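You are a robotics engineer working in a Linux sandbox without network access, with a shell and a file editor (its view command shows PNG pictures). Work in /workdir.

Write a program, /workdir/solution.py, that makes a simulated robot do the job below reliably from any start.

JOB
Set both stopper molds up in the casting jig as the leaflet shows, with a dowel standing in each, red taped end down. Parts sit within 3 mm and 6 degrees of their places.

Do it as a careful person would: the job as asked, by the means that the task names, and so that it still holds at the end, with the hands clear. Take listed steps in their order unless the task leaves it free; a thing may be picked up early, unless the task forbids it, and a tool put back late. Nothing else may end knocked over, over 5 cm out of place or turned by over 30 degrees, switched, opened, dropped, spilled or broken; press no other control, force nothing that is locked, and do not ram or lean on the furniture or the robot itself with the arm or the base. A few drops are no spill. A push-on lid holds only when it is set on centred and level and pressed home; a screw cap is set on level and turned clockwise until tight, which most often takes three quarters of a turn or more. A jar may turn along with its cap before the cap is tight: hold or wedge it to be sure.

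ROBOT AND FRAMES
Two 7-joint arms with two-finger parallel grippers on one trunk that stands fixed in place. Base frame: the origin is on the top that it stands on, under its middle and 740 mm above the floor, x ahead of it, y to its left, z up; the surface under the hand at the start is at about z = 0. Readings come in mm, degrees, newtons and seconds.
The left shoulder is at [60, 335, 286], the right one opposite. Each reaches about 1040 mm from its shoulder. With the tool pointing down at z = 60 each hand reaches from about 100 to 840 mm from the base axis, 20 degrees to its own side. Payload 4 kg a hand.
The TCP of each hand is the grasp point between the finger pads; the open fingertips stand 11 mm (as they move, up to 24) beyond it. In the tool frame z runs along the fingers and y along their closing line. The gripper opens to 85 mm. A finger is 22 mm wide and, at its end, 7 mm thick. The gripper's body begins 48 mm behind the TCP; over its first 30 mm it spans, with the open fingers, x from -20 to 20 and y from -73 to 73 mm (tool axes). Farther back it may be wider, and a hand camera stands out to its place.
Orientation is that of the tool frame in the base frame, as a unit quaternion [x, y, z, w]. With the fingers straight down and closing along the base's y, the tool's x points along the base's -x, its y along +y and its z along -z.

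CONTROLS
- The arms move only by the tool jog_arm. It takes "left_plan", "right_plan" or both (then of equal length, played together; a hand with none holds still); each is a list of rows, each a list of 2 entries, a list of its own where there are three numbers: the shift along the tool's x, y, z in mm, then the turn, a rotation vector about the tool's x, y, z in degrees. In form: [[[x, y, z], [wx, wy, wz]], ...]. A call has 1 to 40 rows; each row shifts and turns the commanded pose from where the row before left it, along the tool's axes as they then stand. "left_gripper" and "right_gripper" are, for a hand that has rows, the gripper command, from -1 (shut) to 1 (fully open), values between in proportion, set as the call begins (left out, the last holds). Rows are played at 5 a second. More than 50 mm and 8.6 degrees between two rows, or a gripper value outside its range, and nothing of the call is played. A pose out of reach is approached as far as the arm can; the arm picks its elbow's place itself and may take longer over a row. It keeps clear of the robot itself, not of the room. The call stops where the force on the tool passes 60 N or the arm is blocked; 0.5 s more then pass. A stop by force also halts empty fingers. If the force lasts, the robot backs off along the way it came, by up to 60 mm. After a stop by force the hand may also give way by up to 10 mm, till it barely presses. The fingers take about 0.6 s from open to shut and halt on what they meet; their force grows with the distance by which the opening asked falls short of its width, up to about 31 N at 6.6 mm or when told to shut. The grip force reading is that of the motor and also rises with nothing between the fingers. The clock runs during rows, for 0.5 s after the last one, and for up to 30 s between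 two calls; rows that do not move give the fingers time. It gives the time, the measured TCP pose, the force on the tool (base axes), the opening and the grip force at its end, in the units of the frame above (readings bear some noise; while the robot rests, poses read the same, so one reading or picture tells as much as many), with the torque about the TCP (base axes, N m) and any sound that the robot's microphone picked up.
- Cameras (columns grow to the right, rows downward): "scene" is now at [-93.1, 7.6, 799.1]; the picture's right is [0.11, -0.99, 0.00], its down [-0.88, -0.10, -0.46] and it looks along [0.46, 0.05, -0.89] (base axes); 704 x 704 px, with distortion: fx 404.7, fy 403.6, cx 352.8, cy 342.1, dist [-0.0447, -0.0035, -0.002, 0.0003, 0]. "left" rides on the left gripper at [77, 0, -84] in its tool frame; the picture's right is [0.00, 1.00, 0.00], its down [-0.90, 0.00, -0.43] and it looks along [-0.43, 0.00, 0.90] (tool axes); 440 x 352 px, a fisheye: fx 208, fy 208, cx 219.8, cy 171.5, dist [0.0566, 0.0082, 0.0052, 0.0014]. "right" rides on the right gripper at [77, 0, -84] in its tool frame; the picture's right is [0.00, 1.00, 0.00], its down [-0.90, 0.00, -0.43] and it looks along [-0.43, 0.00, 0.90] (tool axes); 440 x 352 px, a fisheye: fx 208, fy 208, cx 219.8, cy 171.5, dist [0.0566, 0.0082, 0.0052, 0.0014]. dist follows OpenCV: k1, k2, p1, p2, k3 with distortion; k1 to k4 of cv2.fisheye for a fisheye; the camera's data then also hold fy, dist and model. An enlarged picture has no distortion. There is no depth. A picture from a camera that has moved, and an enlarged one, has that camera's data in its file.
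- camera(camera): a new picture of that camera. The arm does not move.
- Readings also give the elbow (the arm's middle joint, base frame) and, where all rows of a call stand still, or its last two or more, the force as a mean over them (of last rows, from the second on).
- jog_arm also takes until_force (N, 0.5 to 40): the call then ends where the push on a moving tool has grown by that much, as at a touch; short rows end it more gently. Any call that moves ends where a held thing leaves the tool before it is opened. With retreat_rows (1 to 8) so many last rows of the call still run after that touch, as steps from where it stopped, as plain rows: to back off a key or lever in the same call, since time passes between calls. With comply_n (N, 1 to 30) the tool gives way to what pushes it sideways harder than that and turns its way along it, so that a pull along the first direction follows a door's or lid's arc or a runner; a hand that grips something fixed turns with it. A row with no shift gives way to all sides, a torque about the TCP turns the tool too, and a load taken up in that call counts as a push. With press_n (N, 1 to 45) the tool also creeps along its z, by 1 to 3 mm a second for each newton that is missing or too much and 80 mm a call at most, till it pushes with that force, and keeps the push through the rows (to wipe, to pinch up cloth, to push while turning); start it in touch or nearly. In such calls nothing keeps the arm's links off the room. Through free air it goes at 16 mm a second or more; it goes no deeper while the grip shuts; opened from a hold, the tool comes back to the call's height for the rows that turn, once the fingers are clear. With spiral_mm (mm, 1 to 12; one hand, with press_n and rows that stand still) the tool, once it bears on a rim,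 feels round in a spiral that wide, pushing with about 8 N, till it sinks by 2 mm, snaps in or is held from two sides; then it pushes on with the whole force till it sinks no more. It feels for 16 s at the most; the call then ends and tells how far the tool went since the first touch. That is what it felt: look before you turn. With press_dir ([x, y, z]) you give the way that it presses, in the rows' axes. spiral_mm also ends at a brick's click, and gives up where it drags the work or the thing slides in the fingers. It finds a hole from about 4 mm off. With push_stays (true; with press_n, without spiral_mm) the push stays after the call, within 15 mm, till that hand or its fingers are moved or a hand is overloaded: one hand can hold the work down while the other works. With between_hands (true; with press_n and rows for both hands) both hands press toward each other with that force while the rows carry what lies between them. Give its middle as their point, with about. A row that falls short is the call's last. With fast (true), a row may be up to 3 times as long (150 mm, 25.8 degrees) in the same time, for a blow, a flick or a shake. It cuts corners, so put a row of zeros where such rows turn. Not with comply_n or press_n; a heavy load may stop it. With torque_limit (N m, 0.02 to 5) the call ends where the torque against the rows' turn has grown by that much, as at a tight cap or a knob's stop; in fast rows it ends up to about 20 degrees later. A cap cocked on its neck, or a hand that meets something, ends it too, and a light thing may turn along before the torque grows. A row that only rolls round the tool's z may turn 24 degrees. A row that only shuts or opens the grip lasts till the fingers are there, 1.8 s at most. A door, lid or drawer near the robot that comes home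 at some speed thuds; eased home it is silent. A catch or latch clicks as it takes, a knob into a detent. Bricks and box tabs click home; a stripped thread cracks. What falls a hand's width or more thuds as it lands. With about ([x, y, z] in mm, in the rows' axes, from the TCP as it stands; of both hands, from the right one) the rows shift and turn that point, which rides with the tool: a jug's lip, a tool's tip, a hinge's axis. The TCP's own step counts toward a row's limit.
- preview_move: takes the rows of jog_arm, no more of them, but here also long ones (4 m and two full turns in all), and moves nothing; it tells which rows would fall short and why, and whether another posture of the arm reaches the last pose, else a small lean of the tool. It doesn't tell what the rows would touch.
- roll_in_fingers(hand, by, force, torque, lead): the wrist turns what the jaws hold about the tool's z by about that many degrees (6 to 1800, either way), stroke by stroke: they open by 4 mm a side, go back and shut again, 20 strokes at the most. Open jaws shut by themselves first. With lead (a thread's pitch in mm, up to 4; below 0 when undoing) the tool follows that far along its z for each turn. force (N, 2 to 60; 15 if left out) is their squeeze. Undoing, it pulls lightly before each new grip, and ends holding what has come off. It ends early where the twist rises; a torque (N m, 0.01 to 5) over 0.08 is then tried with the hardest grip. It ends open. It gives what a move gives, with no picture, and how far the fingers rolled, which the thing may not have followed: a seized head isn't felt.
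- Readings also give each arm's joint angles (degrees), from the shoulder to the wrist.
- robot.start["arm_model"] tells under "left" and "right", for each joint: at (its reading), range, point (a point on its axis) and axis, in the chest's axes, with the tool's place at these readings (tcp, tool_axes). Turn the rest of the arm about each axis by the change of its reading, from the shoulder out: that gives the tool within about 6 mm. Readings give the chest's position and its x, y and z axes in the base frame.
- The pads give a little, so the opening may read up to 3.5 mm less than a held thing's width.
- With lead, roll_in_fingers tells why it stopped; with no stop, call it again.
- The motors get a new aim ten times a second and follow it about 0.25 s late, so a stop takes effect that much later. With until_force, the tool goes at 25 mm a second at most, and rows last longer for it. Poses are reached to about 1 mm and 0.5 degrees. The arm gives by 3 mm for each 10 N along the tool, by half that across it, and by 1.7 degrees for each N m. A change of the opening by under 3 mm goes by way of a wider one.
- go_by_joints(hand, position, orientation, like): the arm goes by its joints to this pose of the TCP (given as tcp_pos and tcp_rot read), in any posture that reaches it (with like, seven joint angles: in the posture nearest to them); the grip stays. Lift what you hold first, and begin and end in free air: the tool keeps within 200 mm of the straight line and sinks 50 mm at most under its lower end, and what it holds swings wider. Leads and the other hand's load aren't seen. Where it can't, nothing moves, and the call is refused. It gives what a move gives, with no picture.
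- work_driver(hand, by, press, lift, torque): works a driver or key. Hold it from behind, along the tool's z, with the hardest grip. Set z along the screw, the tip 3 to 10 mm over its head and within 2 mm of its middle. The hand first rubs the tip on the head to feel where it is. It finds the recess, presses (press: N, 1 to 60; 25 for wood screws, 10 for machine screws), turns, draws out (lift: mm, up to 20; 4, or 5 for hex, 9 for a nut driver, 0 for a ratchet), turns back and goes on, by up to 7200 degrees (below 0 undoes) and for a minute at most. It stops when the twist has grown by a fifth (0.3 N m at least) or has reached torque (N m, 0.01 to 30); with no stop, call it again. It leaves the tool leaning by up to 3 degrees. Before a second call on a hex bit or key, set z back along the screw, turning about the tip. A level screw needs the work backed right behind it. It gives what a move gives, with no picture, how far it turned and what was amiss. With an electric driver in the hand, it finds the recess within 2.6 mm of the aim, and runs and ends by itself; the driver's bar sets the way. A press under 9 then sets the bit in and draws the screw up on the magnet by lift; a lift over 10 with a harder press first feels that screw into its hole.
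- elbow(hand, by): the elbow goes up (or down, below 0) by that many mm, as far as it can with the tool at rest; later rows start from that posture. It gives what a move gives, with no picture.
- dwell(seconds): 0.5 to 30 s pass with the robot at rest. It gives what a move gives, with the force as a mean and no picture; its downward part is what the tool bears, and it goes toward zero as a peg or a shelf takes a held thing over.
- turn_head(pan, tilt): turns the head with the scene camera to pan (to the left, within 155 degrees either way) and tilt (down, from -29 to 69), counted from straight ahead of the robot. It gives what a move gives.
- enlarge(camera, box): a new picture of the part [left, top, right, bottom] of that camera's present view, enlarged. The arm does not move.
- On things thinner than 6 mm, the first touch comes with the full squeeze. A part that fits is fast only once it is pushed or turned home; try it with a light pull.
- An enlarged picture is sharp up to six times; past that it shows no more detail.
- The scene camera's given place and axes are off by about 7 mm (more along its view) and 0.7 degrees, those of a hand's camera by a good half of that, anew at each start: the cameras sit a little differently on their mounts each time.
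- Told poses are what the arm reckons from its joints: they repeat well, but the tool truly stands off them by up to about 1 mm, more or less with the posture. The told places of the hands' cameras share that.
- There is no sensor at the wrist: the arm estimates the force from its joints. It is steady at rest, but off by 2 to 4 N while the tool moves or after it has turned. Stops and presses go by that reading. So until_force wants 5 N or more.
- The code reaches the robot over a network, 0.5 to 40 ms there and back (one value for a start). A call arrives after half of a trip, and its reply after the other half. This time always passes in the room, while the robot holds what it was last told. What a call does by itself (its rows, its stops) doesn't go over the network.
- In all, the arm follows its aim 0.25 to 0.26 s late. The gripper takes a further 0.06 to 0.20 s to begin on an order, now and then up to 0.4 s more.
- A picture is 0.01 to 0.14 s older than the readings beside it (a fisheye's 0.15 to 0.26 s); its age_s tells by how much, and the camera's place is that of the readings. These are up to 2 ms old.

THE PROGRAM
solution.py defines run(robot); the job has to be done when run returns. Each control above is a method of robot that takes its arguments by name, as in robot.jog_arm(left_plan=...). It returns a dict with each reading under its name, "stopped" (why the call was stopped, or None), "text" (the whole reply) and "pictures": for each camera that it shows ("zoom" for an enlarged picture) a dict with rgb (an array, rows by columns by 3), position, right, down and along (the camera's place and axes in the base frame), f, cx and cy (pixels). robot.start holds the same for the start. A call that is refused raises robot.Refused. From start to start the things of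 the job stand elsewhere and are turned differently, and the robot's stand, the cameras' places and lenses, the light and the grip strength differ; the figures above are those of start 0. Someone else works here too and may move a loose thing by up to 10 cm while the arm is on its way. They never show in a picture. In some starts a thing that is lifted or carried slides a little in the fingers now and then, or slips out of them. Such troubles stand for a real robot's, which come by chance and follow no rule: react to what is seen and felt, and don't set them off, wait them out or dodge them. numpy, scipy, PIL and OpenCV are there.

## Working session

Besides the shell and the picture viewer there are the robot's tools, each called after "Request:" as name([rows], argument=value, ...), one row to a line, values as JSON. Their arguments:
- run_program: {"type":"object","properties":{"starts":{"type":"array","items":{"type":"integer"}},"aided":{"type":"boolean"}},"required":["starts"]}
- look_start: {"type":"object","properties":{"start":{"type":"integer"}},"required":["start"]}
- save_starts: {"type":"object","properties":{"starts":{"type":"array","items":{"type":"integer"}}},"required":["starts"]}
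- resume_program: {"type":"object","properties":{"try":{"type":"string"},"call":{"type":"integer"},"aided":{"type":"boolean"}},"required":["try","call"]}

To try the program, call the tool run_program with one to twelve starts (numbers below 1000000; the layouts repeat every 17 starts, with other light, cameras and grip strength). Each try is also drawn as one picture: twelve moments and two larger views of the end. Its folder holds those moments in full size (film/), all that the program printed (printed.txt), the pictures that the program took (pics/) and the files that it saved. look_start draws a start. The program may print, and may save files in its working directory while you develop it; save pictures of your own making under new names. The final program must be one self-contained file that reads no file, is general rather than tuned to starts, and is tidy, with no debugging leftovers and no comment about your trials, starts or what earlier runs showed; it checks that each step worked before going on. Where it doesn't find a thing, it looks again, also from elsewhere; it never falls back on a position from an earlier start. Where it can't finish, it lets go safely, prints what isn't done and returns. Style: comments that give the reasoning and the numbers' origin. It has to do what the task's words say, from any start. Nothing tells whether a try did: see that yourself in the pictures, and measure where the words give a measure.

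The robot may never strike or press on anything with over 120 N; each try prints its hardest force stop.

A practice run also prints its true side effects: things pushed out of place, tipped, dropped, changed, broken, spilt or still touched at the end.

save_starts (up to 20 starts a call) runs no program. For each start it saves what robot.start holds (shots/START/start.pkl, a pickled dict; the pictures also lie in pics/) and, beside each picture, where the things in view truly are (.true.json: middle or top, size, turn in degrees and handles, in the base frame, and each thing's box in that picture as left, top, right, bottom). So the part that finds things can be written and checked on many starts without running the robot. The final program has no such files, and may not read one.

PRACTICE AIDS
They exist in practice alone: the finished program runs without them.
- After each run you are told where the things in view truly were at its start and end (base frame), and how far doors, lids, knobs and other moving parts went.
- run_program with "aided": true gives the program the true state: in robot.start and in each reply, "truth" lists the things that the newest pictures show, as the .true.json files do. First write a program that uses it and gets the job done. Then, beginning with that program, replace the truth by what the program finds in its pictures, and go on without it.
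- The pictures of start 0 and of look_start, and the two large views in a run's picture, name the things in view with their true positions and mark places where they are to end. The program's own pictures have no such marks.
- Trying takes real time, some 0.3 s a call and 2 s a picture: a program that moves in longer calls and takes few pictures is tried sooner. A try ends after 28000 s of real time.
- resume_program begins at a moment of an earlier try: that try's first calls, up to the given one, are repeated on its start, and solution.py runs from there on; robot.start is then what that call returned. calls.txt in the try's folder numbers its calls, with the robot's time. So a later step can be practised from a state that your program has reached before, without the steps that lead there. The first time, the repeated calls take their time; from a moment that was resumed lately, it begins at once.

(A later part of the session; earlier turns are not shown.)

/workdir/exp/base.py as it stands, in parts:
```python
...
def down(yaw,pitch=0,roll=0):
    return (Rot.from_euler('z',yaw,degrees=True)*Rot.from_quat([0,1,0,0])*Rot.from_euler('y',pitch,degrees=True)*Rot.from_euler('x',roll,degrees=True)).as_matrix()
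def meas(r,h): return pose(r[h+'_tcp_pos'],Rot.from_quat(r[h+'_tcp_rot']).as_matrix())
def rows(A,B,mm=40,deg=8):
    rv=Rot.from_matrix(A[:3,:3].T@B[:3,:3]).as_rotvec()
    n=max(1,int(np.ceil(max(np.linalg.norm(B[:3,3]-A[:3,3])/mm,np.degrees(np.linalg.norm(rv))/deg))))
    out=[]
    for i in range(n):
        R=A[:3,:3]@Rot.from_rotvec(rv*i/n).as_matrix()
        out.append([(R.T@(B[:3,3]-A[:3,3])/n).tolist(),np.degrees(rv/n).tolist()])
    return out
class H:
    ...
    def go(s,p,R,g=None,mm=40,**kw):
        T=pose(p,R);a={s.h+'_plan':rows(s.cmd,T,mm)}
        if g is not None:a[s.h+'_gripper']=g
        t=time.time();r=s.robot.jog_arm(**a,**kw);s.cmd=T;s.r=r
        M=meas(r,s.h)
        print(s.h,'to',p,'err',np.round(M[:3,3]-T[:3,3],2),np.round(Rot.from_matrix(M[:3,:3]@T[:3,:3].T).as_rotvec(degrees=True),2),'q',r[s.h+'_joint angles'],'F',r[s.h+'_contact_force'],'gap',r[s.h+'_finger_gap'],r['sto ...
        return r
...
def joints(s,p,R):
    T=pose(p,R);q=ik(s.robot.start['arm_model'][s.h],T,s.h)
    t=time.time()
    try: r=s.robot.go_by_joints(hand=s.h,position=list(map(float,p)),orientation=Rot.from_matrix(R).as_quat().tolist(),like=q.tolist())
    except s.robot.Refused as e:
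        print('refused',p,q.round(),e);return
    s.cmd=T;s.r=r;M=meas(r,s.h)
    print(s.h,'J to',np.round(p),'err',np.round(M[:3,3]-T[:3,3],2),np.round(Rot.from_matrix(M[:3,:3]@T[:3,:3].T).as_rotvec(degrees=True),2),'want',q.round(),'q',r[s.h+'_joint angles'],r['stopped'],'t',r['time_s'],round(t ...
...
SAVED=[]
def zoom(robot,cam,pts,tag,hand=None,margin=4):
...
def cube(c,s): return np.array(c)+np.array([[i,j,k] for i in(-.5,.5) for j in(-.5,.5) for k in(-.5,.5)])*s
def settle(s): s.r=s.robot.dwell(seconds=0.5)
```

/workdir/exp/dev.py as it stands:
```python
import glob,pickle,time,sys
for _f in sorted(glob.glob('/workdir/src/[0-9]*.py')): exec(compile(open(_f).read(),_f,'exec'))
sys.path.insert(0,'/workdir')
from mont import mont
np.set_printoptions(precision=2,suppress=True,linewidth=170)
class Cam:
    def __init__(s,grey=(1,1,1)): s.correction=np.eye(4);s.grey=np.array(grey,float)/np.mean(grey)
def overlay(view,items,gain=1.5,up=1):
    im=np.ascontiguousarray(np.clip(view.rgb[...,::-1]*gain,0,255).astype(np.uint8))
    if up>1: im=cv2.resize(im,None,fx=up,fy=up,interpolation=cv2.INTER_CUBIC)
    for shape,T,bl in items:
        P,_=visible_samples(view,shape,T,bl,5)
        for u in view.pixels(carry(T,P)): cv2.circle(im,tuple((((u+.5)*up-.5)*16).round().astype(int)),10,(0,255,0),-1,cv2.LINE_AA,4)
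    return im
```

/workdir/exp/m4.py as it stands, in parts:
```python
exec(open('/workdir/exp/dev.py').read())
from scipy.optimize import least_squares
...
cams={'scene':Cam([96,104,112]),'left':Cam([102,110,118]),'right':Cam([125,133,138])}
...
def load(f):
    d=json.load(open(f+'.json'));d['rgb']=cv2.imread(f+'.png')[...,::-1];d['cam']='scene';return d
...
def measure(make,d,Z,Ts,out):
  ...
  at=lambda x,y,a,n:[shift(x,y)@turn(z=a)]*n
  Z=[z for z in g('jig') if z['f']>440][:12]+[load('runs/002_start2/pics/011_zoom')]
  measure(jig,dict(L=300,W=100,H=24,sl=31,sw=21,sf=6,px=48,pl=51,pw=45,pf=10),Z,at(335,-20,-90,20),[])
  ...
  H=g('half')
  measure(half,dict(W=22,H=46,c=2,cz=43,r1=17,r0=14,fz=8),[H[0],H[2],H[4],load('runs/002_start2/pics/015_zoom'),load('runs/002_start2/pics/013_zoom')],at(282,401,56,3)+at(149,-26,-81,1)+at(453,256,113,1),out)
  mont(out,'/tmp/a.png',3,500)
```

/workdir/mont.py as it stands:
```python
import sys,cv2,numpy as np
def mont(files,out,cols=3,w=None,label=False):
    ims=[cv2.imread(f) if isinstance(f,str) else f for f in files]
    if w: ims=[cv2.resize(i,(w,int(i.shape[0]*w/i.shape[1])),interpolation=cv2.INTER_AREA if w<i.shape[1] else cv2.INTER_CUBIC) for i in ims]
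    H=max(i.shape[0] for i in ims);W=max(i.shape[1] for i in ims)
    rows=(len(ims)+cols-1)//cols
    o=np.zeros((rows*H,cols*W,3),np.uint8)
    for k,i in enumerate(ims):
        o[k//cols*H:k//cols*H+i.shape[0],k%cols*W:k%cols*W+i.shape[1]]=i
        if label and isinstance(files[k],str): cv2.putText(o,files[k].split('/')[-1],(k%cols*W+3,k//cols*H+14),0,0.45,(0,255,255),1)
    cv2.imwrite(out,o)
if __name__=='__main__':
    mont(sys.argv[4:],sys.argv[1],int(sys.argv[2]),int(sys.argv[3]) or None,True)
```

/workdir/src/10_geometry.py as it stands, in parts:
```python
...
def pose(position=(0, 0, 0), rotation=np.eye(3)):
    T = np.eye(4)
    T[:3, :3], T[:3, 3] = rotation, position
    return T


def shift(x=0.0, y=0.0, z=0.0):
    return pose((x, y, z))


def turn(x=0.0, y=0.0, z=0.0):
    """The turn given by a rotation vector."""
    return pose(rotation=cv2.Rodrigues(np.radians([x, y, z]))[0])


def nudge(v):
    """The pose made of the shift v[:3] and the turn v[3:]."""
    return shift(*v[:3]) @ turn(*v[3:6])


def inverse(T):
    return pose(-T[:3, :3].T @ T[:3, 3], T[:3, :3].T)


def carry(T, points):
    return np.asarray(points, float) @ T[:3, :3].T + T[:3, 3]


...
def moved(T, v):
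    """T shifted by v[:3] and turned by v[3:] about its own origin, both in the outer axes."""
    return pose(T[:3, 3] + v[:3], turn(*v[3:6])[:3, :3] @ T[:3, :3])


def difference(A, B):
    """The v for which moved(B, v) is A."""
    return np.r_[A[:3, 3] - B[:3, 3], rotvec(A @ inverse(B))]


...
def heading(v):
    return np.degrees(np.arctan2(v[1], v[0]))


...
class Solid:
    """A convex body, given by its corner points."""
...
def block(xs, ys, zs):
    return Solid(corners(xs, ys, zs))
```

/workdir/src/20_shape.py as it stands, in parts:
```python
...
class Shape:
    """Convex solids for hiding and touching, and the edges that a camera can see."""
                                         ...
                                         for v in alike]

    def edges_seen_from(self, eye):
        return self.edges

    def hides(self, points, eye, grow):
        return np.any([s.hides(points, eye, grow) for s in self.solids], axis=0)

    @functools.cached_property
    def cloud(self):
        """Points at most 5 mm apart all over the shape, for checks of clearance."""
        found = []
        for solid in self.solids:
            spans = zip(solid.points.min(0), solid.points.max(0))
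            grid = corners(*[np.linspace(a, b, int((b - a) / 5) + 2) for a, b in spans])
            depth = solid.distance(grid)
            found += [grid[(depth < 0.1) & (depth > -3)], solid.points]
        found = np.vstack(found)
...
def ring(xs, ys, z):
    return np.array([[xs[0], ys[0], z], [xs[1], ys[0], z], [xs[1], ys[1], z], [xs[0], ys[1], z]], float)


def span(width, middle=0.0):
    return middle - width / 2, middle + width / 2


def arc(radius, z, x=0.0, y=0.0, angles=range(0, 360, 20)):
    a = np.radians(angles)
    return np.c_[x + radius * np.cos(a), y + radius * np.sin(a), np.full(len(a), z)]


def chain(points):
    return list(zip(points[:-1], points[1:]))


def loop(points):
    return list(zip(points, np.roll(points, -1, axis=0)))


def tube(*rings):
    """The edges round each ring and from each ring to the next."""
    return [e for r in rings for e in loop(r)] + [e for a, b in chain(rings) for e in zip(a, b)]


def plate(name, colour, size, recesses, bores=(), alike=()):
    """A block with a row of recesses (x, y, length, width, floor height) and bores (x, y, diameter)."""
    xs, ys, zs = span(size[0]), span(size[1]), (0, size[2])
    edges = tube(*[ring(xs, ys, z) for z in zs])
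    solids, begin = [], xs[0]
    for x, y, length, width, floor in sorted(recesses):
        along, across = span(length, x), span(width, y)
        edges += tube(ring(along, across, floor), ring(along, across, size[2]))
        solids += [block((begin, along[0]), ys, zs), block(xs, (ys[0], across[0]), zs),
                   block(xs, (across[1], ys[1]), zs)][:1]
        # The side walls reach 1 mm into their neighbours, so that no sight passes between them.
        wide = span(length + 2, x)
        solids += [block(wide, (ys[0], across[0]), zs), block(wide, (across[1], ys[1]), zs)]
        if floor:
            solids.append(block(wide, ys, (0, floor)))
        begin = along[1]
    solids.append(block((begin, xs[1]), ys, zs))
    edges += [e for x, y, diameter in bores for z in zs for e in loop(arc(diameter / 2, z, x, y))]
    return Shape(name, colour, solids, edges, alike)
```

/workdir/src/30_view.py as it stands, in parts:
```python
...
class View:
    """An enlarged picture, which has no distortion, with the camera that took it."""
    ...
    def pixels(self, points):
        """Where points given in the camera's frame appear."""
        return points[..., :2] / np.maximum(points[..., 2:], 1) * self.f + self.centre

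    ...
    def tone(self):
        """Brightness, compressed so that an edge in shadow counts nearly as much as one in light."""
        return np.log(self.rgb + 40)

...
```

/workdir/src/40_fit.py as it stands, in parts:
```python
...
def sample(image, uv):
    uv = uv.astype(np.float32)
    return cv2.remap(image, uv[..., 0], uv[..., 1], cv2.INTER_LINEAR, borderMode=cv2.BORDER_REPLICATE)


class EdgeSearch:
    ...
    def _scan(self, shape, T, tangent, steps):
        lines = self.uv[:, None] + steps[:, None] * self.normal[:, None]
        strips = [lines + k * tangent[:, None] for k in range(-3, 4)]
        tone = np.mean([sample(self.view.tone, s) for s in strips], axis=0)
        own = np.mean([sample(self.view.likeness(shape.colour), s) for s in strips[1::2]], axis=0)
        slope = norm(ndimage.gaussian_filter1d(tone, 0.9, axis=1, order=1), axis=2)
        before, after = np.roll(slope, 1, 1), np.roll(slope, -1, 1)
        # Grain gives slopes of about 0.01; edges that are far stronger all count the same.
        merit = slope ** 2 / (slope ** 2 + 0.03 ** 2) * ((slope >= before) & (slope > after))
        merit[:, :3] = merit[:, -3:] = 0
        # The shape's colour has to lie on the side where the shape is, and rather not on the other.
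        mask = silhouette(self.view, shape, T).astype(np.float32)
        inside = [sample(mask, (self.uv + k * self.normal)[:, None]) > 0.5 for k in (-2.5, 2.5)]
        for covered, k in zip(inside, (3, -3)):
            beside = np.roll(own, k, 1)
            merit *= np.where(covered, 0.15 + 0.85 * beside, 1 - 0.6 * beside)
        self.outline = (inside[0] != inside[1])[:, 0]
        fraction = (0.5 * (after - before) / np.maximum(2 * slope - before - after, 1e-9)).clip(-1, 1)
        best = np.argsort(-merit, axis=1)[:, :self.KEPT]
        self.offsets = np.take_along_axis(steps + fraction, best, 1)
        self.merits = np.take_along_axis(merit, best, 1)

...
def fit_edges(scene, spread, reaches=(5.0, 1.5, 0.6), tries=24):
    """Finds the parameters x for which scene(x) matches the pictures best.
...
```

View /tmp/a.png

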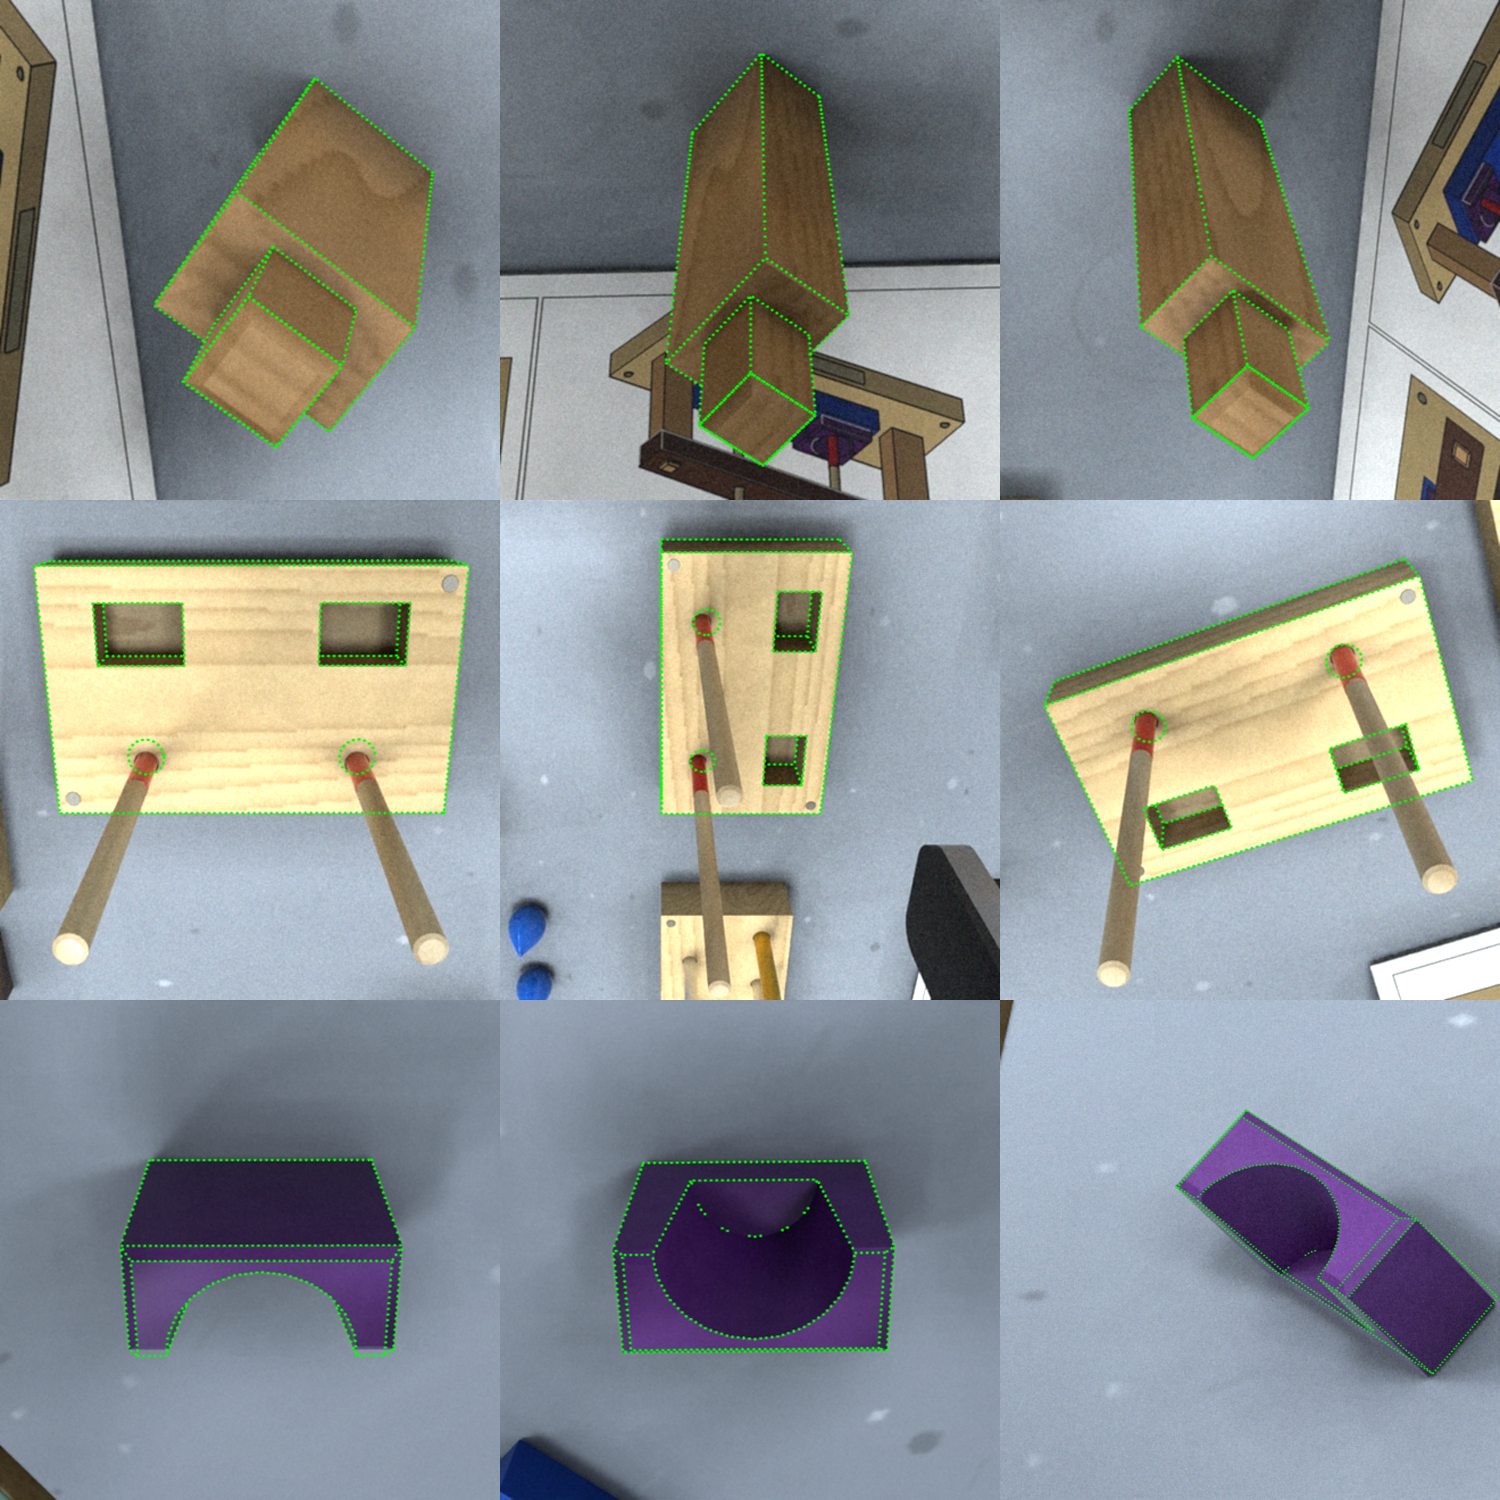

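```bash
cd /workdir; python - <<'E'
import re
s=open('src/40_fit.py').read()
s=s.replace("sample(self.view.tone, s)","sample(self.view.rgb, s)")
s=s.replace("""        # Grain gives slopes of about 0.01; edges that are far stronger all count the same.
        merit = slope ** 2 / (slope ** 2 + 0.03 ** 2) * ((slope >= before) & (slope > after))
""","""        # Set against the brightness, an edge in shadow counts nearly as much as one in light.
        # Grain reaches about 0.01 on that scale; edges that are far stronger all count the same.
        strength = slope / (tone.mean(2) + 40)
        merit = strength ** 2 / (strength ** 2 + 0.03 ** 2) * ((slope >= before) & (slope > after))
""")
open('src/40_fit.py','w').write(s)
s=open('src/30_view.py').read()
a=s.index('    @functools.cached_property\n    def tone');b=s.index('    @functools.cached_property\n    def hsv')
open('src/30_view.py','w').write(s[:a]+s[b:])
s=open('src/20_shape.py').read()
s=s.replace("""        solids += [block((begin, along[0]), ys, zs), block(xs, (ys[0], across[0]), zs),
                   block(xs, (across[1], ys[1]), zs)][:1]
""","""        solids.append(block((begin, along[0]), ys, zs))
""")
open('src/20_shape.py','w').write(s)
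E
cat > exp/m5.py <<'E'
__name__='x';exec(open('/workdir/exp/m4.py').read())
def half(d):
    xs=span(50);ys=span(d['W']);c=d['c']
    base,sh=ring(xs,ys,0),ring(xs,ys,d['cz']);top=ring(span(50-2*c),span(22-2*c),46)
    r=lambda z:d['r0']+(d['r1']-d['r0'])*(z-d['fz'])/(46-d['fz'])
    a=np.degrees(np.arcsin(c/d['r1']));A=np.linspace(180,360,13);rim=arc(d['r1'],46,0,11,np.linspace(180+a,360-a,13));fl=arc(d['r0'],d['fz'],0,11,A);lip=arc(r(d['cz']),d['cz'],0,11,[180,360])
    o=[3,0,1,2]
    E=loop(base)+chain(np.r_[lip[:1],sh[o],lip[1:]])+chain(np.r_[rim[:1],top[o],rim[-1:]])+list(zip(base,sh))+list(zip(sh,top))+chain(rim)+loop(fl)+[(lip[0],fl[0]),(lip[-1],fl[-1])]
    sol=[block(xs,ys,(0,d['fz']))]
    for i,j,c in((0,2,[3,0]),(2,4,[0]),(4,6,[0]),(6,8,[1]),(8,10,[1]),(10,12,[1,2]),(6,6,[0,1])):
        sol.append(Solid(np.r_[rim[[i,j]],fl[[i,j]],base[c],sh[c],top[c]]))
    return Shape('half','purple',sol,E)
def upright(d):
    body=[ring(span(30),span(d['W']),z) for z in(0,d['sh'])]
    ten=[ring(span(w),span(w),z) for w,z in((d['t'],d['sh']),(d['t'],124-d['c']),(d['t']-2*d['c'],124))]
    return Shape('up','oak',[Solid(np.vstack(body)),Solid(np.vstack(ten))],tube(*body)+tube(*ten))
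def leaf(d):
    F=ring(span(d['W']),(0,d['H']),0);B=F-[0,0,2];T=turn(x=60)
    return Shape('leaf','pine',[Solid(carry(T,np.r_[F,B]))],loop(carry(T,F)))
out=[];g=lambda t:[z for z in S if z['tag']==t]
at=lambda x,y,a,n:[shift(x,y)@turn(z=a)]*n
Z=[z for z in g('jig') if z['f']>440][:12]+[load('runs/002_start2/pics/011_zoom')]
measure(jig,dict(L=300,W=100,H=24,sl=31,sw=21,sf=10,px=48,pl=51,pw=45,pf=10),Z,at(335,-20,-90,20),[])
measure(bar,dict(W=32,H=20,sx=118,sl=15,sw=15,bx=48,bd=10),[z for z in g('bar') if z['f']>400],at(240,-25,-85,9),[])
measure(collar,dict(L=156,W=54,H=20,sl=51,sw=45),g('collar'),at(349,241,105,9),[])
measure(upright,dict(W=20,sh=100,t=14,c=1.5),g('upright'),at(466,-62,141,9),[])
measure(rack,dict(L=150,W=90,H=26,sy=22,sl=31,sw=21,sf=4,by=-25,bd=9),g('rack'),at(375,-275,-90,9),[])
H=g('half')
measure(half,dict(W=22,c=2,cz=44,r1=18,r0=13.5,fz=11),[H[0],H[2],H[4],load('runs/002_start2/pics/015_zoom'),load('runs/002_start2/pics/013_zoom')],at(282,401,56,3)+at(149,-26,-81,1)+at(453,256,113,1),out)
E
time python exp/m5.py
```

```text
jig {'L': 299.78, 'W': 99.81, 'H': 23.58, 'sl': 30.98, 'sw': 20.89, 'sf': 9.85, 'px': 48.06, 'pl': 51.12, 'pw': 45.05, 'pf': 9.82} res 0.07
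bar {'W': 31.78, 'H': 19.96, 'sx': 118.1, 'sl': 15.5, 'sw': 15.45, 'bx': 48.03, 'bd': 9.38} res 0.07
collar {'L': 155.78, 'W': 53.75, 'H': 19.55, 'sl': 51.28, 'sw': 45.2} res 0.09
upright {'W': 20.01, 'sh': 99.53, 't': 14.02, 'c': 2.0} res 0.17
rack {'L': 149.88, 'W': 89.87, 'H': 25.71, 'sy': 21.94, 'sl': 31.53, 'sw': 21.59, 'sf': 3.99, 'by': -22.68, 'bd': 13.49} res 0.07
half {'W': 21.82, 'c': 2.03, 'cz': 43.75, 'r1': 17.76, 'r0': 13.47, 'fz': 11.31} res 0.18
real	0m17.867s
user	0m30.101s
sys	0m0.477s
```

```bash
cd /workdir; cat > exp/m6.py <<'E'
__name__='x';exec(open('/workdir/exp/m4.py').read())
JIG=plate('jig','pine',(299.8,99.8,23.8),[(s*118,0,31,21,10) for s in(-1,1)]+[(s*48,0,51.1,45.1,10) for s in(-1,1)])
Z=[z for z in S if z['tag']=='jig' and z['cam']!='scene']
T0=shift(335,-20,0)@turn(z=-90)
for off in(-.5,0,.5):
  groups={}
  for z in Z:
    v=View(z,cams[z['cam']]);v.centre=v.centre+off;groups.setdefault((z['cam'],tuple(z['q'])),[]).append((v,z))
  obs=[];sp=[]
  for k,g in groups.items():
    f=fit_edges(lambda x:[(v,JIG,inverse(v.pose)@moved(T0,x),[]) for v,_ in g],[6,6,6,1,1,1],(15,4,1.2,.6));W=moved(T0,f.x)
    for v,_ in g:
        def sc(x):
            return [(v,JIG,turn(x[0],x[1])@inverse(v.pose)@W,[])]
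        sp.append(np.radians(fit_edges(sc,[.3,.3],(1,.6)).x)*v.f)
    v,z=g[-1];obs.append((k[0],v.told,z['tcp'],inverse(v.pose)@W,len(g)))
  print('pixel offset',off,'spread',np.std(sp,0))
  if off: continue
  for mode in('cam','tcp'):
    def res(x,show=False):
        r=[]
        for c,C,Tt,M,n in obs:
            if mode=='tcp': C=pose(Tt[:3,3]+C[:3,:3]@np.array([0,-33.2,-109.2]),C[:3,:3])
            d=difference(C@nudge(x[6:12] if c=='left' else x[12:])@M@shift(z=24),moved(T0,x[:6]*[1,1,0,0,0,1])@shift(z=24))
            if show: print(c,int(heading(-Tt[:3,0])),n,d)
            r.append(d*[1,1,1,3,3,3]*(1 if n>1 else .05))
        return np.r_[np.concatenate(r),x*.01]
    r=least_squares(res,np.zeros(18)+.1);print(mode,r.x);res(r.x,True)
E
time python exp/m6.py
```

```text
pixel offset -0.5 spread [0.05 0.07]
pixel offset 0 spread [0.06 0.05]
cam [-0.32 -0.33 -0.   -0.    0.   -3.6   4.86  0.44  2.37  0.15 -1.45  3.42  5.4  -6.07  5.59  0.02 -1.7   3.38]
left 179 1 [ 0.65 -0.05 -0.8   0.08  1.78 -0.02]
left 179 3 [ 0.51 -0.26 -0.01 -0.03 -0.13  0.01]
left 90 3 [ 0.58 -0.24 -0.04 -0.03 -0.02 -0.02]
left 0 3 [ 0.41 -0.16  0.13 -0.02 -0.2   0.01]
left -89 3 [ 0.48 -0.34 -0.08  0.04 -0.01  0.01]
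right -179 1 [-0.68  0.55 -1.09  0.18  2.41 -0.  ]
right -179 3 [-0.44  0.28 -0.23  0.03 -0.06  0.01]
right -89 3 [-0.42  0.06  0.05  0.09  0.03 -0.  ]
right 0 3 [-0.72  0.31  0.15  0.01 -0.13  0.  ]
right 90 3 [-0.39  0.34  0.03  0.01  0.05 -0.02]
tcp [ 0.01  0.06 -0.    0.    0.   -1.93  2.57  0.35  2.74  0.15 -0.74  1.92  3.05 -5.6   4.46  0.02 -0.98  1.88]
left 179 1 [ 0.59 -0.15 -0.89  0.03  1.79 -0.02]
left 179 3 [ 0.04 -0.28  0.02 -0.03 -0.13  0.01]
left 90 3 [ 0.22 -0.36  0.   -0.04 -0.02 -0.02]
left 0 3 [ 0.25 -0.2   0.01 -0.02 -0.2   0.01]
left -89 3 [ 0.14 -0.16 -0.02  0.03 -0.01  0.01]
right -179 1 [ 0.15  0.59 -0.9   0.11  2.41 -0.  ]
right -179 3 [-0.26  0.25  0.12  0.03 -0.05  0.01]
right -89 3 [-0.12  0.28 -0.02  0.08  0.03 -0.  ]
right 0 3 [-0.16  0.27 -0.04  0.01 -0.13  0.  ]
right 90 3 [-0.11  0.18 -0.07  0.    0.05 -0.02]
pixel offset 0.5 spread [0.15 0.14]
real	0m7.389s
user	0m6.977s
sys	0m0.387s
```

```bash
cd /workdir; cat exp/base.py > solution.py; cat >> solution.py <<'E'
def step(A,robot,T,**kw):
    r=robot.jog_arm(**{A.h+'_plan':rows(A.cmd,T)},**kw);A.cmd=T;A.r=r;return meas(r,A.h)
def err(M,T): return np.r_[M[:3,3]-T[:3,3],Rot.from_matrix(M[:3,:3]@T[:3,:3].T).as_rotvec(degrees=True)]
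def run(robot):
  np.set_printoptions(precision=2,suppress=True,linewidth=170)
  try:
    L=H(robot,'left');R=H(robot,'right')
    R.go([300,-600,400],down(-60))
    L.go([350,100,420],down(0))
    v=np.array([.76,0,-.65]);v/=np.linalg.norm(v);z=np.array([0,-1.,0])
    R1=np.c_[v,np.cross(z,v),z];R2=R1@Rot.from_euler('z',90,degrees=True).as_matrix()
    L.joints([350,-20,420],R1)
    for g in (1,0.5,0.18,-0.25,-0.53,-0.81):
        L.go([350,-20,420],R1,g=g)
        zoom(robot,'scene',cube([350,30,420],[110,170,110]),'grip',L)
    L.go([350,-20,420],R2)
    zoom(robot,'scene',cube([350,130,420],[150,380,150]),'grip',L)
    zoom(robot,'scene',cube([350,50,420],[150,200,150]),'grip',L)
    L.joints([330,30,300],down(0))
    L.go([330,30,90],down(0))
    print('dwell')
    for i in range(4): settle(L);print(err(meas(L.r,'left'),L.cmd),L.r['left_contact_force'])
    print('open loop y')
    for d in [.3]*6+[-.3]*8:
        T=L.cmd.copy();T[1,3]+=d;M=step(L,robot,T);print(T[:3,3],err(M,T),L.r['left_contact_force'])
    print('open loop x')
    for d in [.3]*6+[-.3]*8:
        T=L.cmd.copy();T[0,3]+=d;M=step(L,robot,T);print(T[:3,3],err(M,T),L.r['left_contact_force'])
    print('open loop z')
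    for d in [-2]*5+[2]*3+[-1]*4:
        T=L.cmd.copy();T[2,3]+=d;M=step(L,robot,T);print(T[:3,3],err(M,T),L.r['left_contact_force'])
    L.go([335,-20,70],down(0),g=-1)
    T=L.cmd.copy();T[2,3]=30;M=step(L,robot,T,until_force=6);print(L.r['text'][:420])
    for i in range(2): M=step(L,robot,T);print(M[:3,3],L.r['left_contact_force'])
    for i in range(4): T=L.cmd.copy();T[2,3]+=1;M=step(L,robot,T);print(M[:3,3],L.r['left_contact_force'])
    T=L.cmd.copy();T[2,3]+=20;M=step(L,robot,T);print(M[:3,3],L.r['left_contact_force'])
    r=robot.jog_arm(left_plan=[[[0,0,1],[0,0,0]]]*35,until_force=5);print(r['text'][:420])
    T=L.cmd.copy();T[2,3]+=20;M=step(L,robot,T);print(M[:3,3],L.r['left_contact_force'])
  finally:
    pickle.dump(SAVED,open('saved.pkl','wb'))
E
```

```text
(no output)
```

Request:
run_program(starts=[2], aided=true)

```text
start 2: the program ran to its end; ended at 74 s after 75 calls; force stops 0; side effects: none; picture: runs/005_start2/film.png
truly, at the start (base frame, mm): mold half middle [135.0, 218.0, 23.0], turned -25.0 degrees; mold half middle [149.0, -26.0, 23.0], turned -81.0 degrees; mold half middle [453.0, 256.0, 23.0], turned 113.0 degrees; mold half middle [282.0, 401.0, 23.0], turned 56.0 degrees; mold collar middle [349.0, 241.0, 10.0], turned 105.0 degrees; upright middle [466.0, -62.0, 62.0], turned 141.0 degrees; taped dowel middle [350.0, -235.0, 89.0], turned -90.0 degrees; upright middle [209.0, -373.0, 62.0], turned -18.0 degrees; taped dowel middle [350.0, -315.0, 89.0], turned -90.0 degrees; bridge bar middle [240.0, -25.0, 10.0], turned -85.0 degrees; leaflet middle [608.0, -53.0, 133.0], turned -89.0 degrees; brass post middle [392.0, -440.0, 93.0], turned -90.0 degrees; long stem middle [392.0, -480.0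, 55.0], turned -90.0 degrees; short stem middle [348.0, -460.0, 35.0], turned -90.0 degrees; long stem middle [392.0, -520.0, 55.0], turned -90.0 degrees; short stem middle [348.0, -500.0, 35.0], turned -90.0 degrees
truly, at the end (base frame, mm): mold half middle [135.0, 218.0, 23.0], turned -25.0 degrees; mold half middle [149.0, -26.0, 23.0], turned -81.0 degrees; mold half middle [453.0, 256.0, 23.0], turned 113.0 degrees; mold half middle [282.0, 401.0, 23.0], turned 56.0 degrees; mold collar middle [349.0, 241.0, 10.0], turned 105.0 degrees; upright middle [466.0, -62.0, 62.0], turned 141.0 degrees; taped dowel middle [350.0, -235.0, 89.0], turned -90.0 degrees; upright middle [209.0, -373.0, 62.0], turned -18.0 degrees; taped dowel middle [350.0, -315.0, 89.0], turned -90.0 degrees; bridge bar middle [240.0, -25.0, 10.0], turned -85.0 degrees; leaflet middle [608.0, -53.0, 133.0], turned -89.0 degrees; brass post middle [392.0, -560.0, 93.0], turned -90.0 degrees; brass post middle [392.0, -440.0, 93.0], turned -90.0 degrees; long stem middle [392.0, -520.0, 55.0], turned -90.0 degrees; short stem middle [348.0, -540.0, 35.0], turned -90.0 degrees; long stem middle [392.0, -480.0, 55.0], turned -90.0 degrees
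.11 -0.11  0.11] [-0.8, -1.6, -0.7]
[330.   29.4  90. ] [-0.1   0.4  -0.5  -0.11 -0.11  0.11] [-0.6, -1.4, -0.4]
[329.7  29.4  90. ] [ 0.4   0.4  -0.4  -0.11 -0.11  0.11] [-0.8, -1.3, -0.6]
[329.4  29.4  90. ] [ 0.7   0.5  -0.5  -0.11 -0.11  0.11] [-0.7, -1.3, -0.5]
open loop z
[329.4  29.4  88. ] [-0.5   0.4   0.1   0.   -0.11  0.11] [-0.7, -1.0, -0.4]
[329.4  29.4  86. ] [-0.6   0.   -0.1  -0.11 -0.11  0.11] [-0.9, -0.2, -0.7]
[329.4  29.4  84. ] [ 0.8   0.2  -0.1  -0.11 -0.11  0.11] [-1.6, -0.6, -0.8]
[329.4  29.4  82. ] [ 0.5   0.2  -0.4  -0.11 -0.11  0.11] [-1.4, -0.6, -1.5]
[329.4  29.4  80. ] [-0.4   0.1   0.1  -0.11 -0.11  0.11] [-0.8, -0.8, -1.4]
[329.4  29.4  82. ] [-0.4   0.1  -0.4  -0.11 -0.11  0.11] [-0.8, -1.3, -2.2]
[329.4  29.4  84. ] [-0.6   0.4   0.2  -0.11 -0.11  0.11] [-0.1, -1.2, -2.5]
[329.4  29.4  86. ] [ 0.3  -0.6   0.4  -0.11 -0.11  0.11] [-0.7, 0.3, -2.1]
[329.4  29.4  85. ] [ 0.2  -0.3   0.    0.   -0.11  0.11] [-0.4, -0.4, -0.9]
[329.4  29.4  84. ] [ 0.1  -0.4   0.1  -0.11 -0.11  0.11] [-0.3, -0.6, -0.7]
[329.4  29.4  83. ] [ 0.1  -0.2   0.2  -0.11 -0.11  0.11] [-0.4, -0.6, -0.5]
[329.4  29.4  82. ] [ 0.4  -0.1  -0.1  -0.11 -0.11  0.11] [0.3, -0.6, -0.2]
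left to [335, -20, 70] err [-0.6 -0.3 -0.3] [ 0.11 -0.11  0.11] q [50.0, 36.4, -2.6, 105.0, 2.7, 38.7, 125.7] F [-1.0, 1.4, -0.5] gap 0.0 None [] t 60.6 1.17
time_s: 62.3
left_tcp_pos: [334.3, -20.2, 48.1]
left_tcp_rot: [-0.001, 1.0, 0.0, 0.0]
left_contact_force: [0.6, -1.8, 1.7]
left_ft_torque: [0.37, 0.12, 0.12]
left_finger_gap: 0.0
left_grasp_force: 22.7
left_joint angles: [50.6, 38.8, -1.7, 106.0, 1.8, 35.2, 126.5]
left_elbow: [231.0, 129.9, 614.0]
right_tcp_pos: [300.9, -599.1, 399.7]
right_tcp_rot: [0.499, 0.866, 0.001, 0.001]
right_contact_force: [1.2, 1.5, 0.5]
ri
[334.5 -20.2  48.1] [0.7, -1.8, 1.2]
[334.5 -20.2  48.1] [0.7, -1.8, 1.2]
[334.5 -20.2  48.9] [0.4, -1.7, 0.4]
[334.5 -20.2  50.1] [0.4, -1.6, 0.0]
[334.7 -20.3  51.1] [0.3, -1.6, -0.2]
[334.6 -20.3  52.2] [0.5, -1.7, -0.5]
[335.1 -19.5  72.2] [-0.8, -1.7, -2.0]
time_s: 72.9
left_tcp_pos: [335.0, -19.8, 48.2]
left_tcp_rot: [-0.001, 1.0, 0.0, 0.001]
left_contact_force: [1.7, 1.0, 2.9]
left_ft_torque: [-0.02, 0.21, 0.39]
left_finger_gap: 0.0
left_grasp_force: 23.0
left_joint angles: [50.1, 38.8, -2.3, 106.0, 2.5, 35.2, 125.9]
left_elbow: [233.1, 130.9, 613.9]
right_tcp_pos: [300.9, -599.1, 399.7]
right_tcp_rot: [0.499, 0.866, 0.001, 0.001]
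right_contact_force: [0.5, 0.8, -0.1]
[334.8 -19.8  67.9] [2.1, 0.8, 0.7]
```

```bash
cd /workdir; cut -c1-200 runs/005_start2/printed.txt | sed -n '3p;13,64p'; cat > exp/g1.py <<'E'
exec(open('/workdir/exp/dev.py').read())
S=pickle.load(open('runs/005_start2/saved.pkl','rb'))
cam=Cam();T0=shift(335,-20)@turn(z=-90);Tf=moved(shift(340,-22)@turn(z=-90),np.array([-2.26,-10.83,-3.96,-0.34,0.19,-0.36]))
ims=[]
for i,z in enumerate(S):
    v=View(z,cam);cam.correction=inverse(v.told)@T0@inverse(Tf)@v.told
    im=np.ascontiguousarray((255*(v.rgb[...,::-1]/255)**.55).astype(np.uint8));T=inverse(v.pose)@z['tcp']
    e=np.eye(3)[1 if i<6 else 0];st=20
    px=lambda a,b:tuple(v.pixels(carry(T,e*a+[0,0,b])).round().astype(int))
    lo=-120 if i<6 else -340
    for a in range(-100,101,st): cv2.line(im,px(a,lo),px(a,40),(0,200,0),1);cv2.putText(im,str(a),px(a,30),0,.4,(0,255,255))
    for b in range(lo,41,st): cv2.line(im,px(-100,b),px(100,b),(0,200,0),1);cv2.putText(im,str(b),px(-70,b),0,.4,(0,255,255))
    cv2.putText(im,str(z['gap']),(10,20),0,.7,(0,0,255));ims.append(im)
mont([ims[i] for i in(0,2,4,5,6,7)],'/tmp/a.png',3,640)
E
python exp/g1.py
```

```text
left J to [350 -20 420] err [-0.3  0.1  0.1] [ 0.2  -0.23 -0.16] want [  8.  18.   0. 131. -97.  86.  18.] q [5.7, 17.5, -2.5, 130.5, -96.3, 85.0, 18.0] None t 11.6 4.85
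dwell
[-0.1  -0.1  -0.2  -0.11 -0.11  0.11] [0.4, -0.1, -1.2]
[-0.1  -0.1  -0.3  -0.11 -0.11  0.11] [0.3, 0.0, -1.1]
[-0.1  -0.1  -0.2  -0.11 -0.11  0.11] [0.4, -0.1, -0.9]
[-0.1  -0.1  -0.2  -0.11 -0.11  0.11] [0.5, -0.1, -1.0]
open loop y
[330.   30.3  90. ] [-0.1  -0.4  -0.2  -0.11 -0.11  0.11] [0.4, 0.0, -0.9]
[330.   30.6  90. ] [-0.2   0.4  -0.2  -0.11 -0.11  0.11] [0.0, -1.0, -0.8]
[330.   30.9  90. ] [-0.2  -0.1  -0.1  -0.11 -0.11  0.11] [-0.1, -0.9, -0.9]
[330.   31.2  90. ] [-0.2  -0.4  -0.2  -0.11 -0.11  0.11] [0.0, -0.8, -0.9]
[330.   31.5  90. ] [-0.3   0.3  -0.1  -0.11 -0.11  0.11] [0.1, -1.0, -0.6]
[330.   31.8  90. ] [-0.2  -0.2  -0.1  -0.11 -0.11  0.11] [0.1, -1.2, -0.7]
[330.   31.5  90. ] [-0.2   0.2  -0.1  -0.11 -0.11  0.11] [0.1, -1.1, -0.7]
[330.   31.2  90. ] [-0.2   0.5  -0.1  -0.11 -0.11  0.11] [0.1, -1.1, -0.7]
[330.   30.9  90. ] [-0.3  -0.4  -0.2  -0.11 -0.11  0.11] [-0.6, -0.8, -1.0]
[330.   30.6  90. ] [-0.3   0.1  -0.3  -0.11 -0.11  0.11] [-0.5, -0.9, -0.9]
[330.   30.3  90. ] [-0.3   0.3  -0.2  -0.11 -0.11  0.11] [-0.5, -0.9, -1.1]
[330.  30.  90.] [-0.3  -0.4  -0.4  -0.11 -0.11  0.11] [-0.6, -0.6, -1.1]
[330.   29.7  90. ] [-0.3   0.1  -0.5  -0.11 -0.11  0.11] [-0.5, -0.6, -1.2]
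[330.   29.4  90. ] [-0.3   0.3  -0.4  -0.11 -0.11  0.11] [-0.4, -0.9, -1.1]
open loop x
[330.3  29.4  90. ] [-0.6   0.3  -0.5  -0.11 -0.11  0.11] [-0.5, -0.9, -1.2]
[330.6  29.4  90. ] [ 0.4   0.3  -0.5  -0.11 -0.11  0.11] [-1.4, -0.9, -0.8]
[330.9  29.4  90. ] [-0.    0.3  -0.5  -0.11 -0.11  0.11] [-1.4, -0.9, -0.8]
[331.2  29.4  90. ] [-0.3   0.3  -0.5  -0.11 -0.11  0.11] [-1.5, -0.9, -0.8]
[331.5  29.4  90. ] [ 0.2   0.3  -0.4  -0.11 -0.11  0.11] [-1.4, -1.2, -0.8]
[331.8  29.4  90. ] [-0.2   0.4  -0.6  -0.11 -0.11  0.11] [-1.5, -1.1, -0.7]
[331.5  29.4  90. ] [ 0.1   0.4  -0.5  -0.11 -0.11  0.11] [-1.4, -1.1, -0.6]
[331.2  29.4  90. ] [ 0.4   0.4  -0.5  -0.11 -0.11  0.11] [-1.6, -1.2, -0.7]
[330.9  29.4  90. ] [-0.1   0.2  -0.2  -0.11 -0.11  0.11] [-0.6, -1.6, -0.8]
[330.6  29.4  90. ] [ 0.3   0.2  -0.2  -0.11 -0.11  0.11] [-0.7, -1.7, -0.7]
[330.3  29.4  90. ] [ 0.6   0.2  -0.2  -0.11 -0.11  0.11] [-0.8, -1.6, -0.7]
[330.   29.4  90. ] [-0.1   0.4  -0.5  -0.11 -0.11  0.11] [-0.6, -1.4, -0.4]
[329.7  29.4  90. ] [ 0.4   0.4  -0.4  -0.11 -0.11  0.11] [-0.8, -1.3, -0.6]
[329.4  29.4  90. ] [ 0.7   0.5  -0.5  -0.11 -0.11  0.11] [-0.7, -1.3, -0.5]
open loop z
[329.4  29.4  88. ] [-0.5   0.4   0.1   0.   -0.11  0.11] [-0.7, -1.0, -0.4]
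[329.4  29.4  86. ] [-0.6   0.   -0.1  -0.11 -0.11  0.11] [-0.9, -0.2, -0.7]
[329.4  29.4  84. ] [ 0.8   0.2  -0.1  -0.11 -0.11  0.11] [-1.6, -0.6, -0.8]
[329.4  29.4  82. ] [ 0.5   0.2  -0.4  -0.11 -0.11  0.11] [-1.4, -0.6, -1.5]
[329.4  29.4  80. ] [-0.4   0.1   0.1  -0.11 -0.11  0.11] [-0.8, -0.8, -1.4]
[329.4  29.4  82. ] [-0.4   0.1  -0.4  -0.11 -0.11  0.11] [-0.8, -1.3, -2.2]
[329.4  29.4  84. ] [-0.6   0.4   0.2  -0.11 -0.11  0.11] [-0.1, -1.2, -2.5]
[329.4  29.4  86. ] [ 0.3  -0.6   0.4  -0.11 -0.11  0.11] [-0.7, 0.3, -2.1]
[329.4  29.4  85. ] [ 0.2  -0.3   0.    0.   -0.11  0.11] [-0.4, -0.4, -0.9]
[329.4  29.4  84. ] [ 0.1  -0.4   0.1  -0.11 -0.11  0.11] [-0.3, -0.6, -0.7]
[329.4  29.4  83. ] [ 0.1  -0.2   0.2  -0.11 -0.11  0.11] [-0.4, -0.6, -0.5]
[329.4  29.4  82. ] [ 0.4  -0.1  -0.1  -0.11 -0.11  0.11] [0.3, -0.6, -0.2]
left to [335, -20, 70] err [-0.6 -0.3 -0.3] [ 0.11 -0.11  0.11] q [50.0, 36.4, -2.6, 105.0, 2.7, 38.7, 125.7] F [-1.0, 1.4, -0.5] gap 0.0 None [] t 60.6 1.17
time_s: 62.3
left_tcp_pos: [334.3, -20.2, 48.1]
left_tcp_rot: [-0.001, 1.0, 0.0, 0.0]
```

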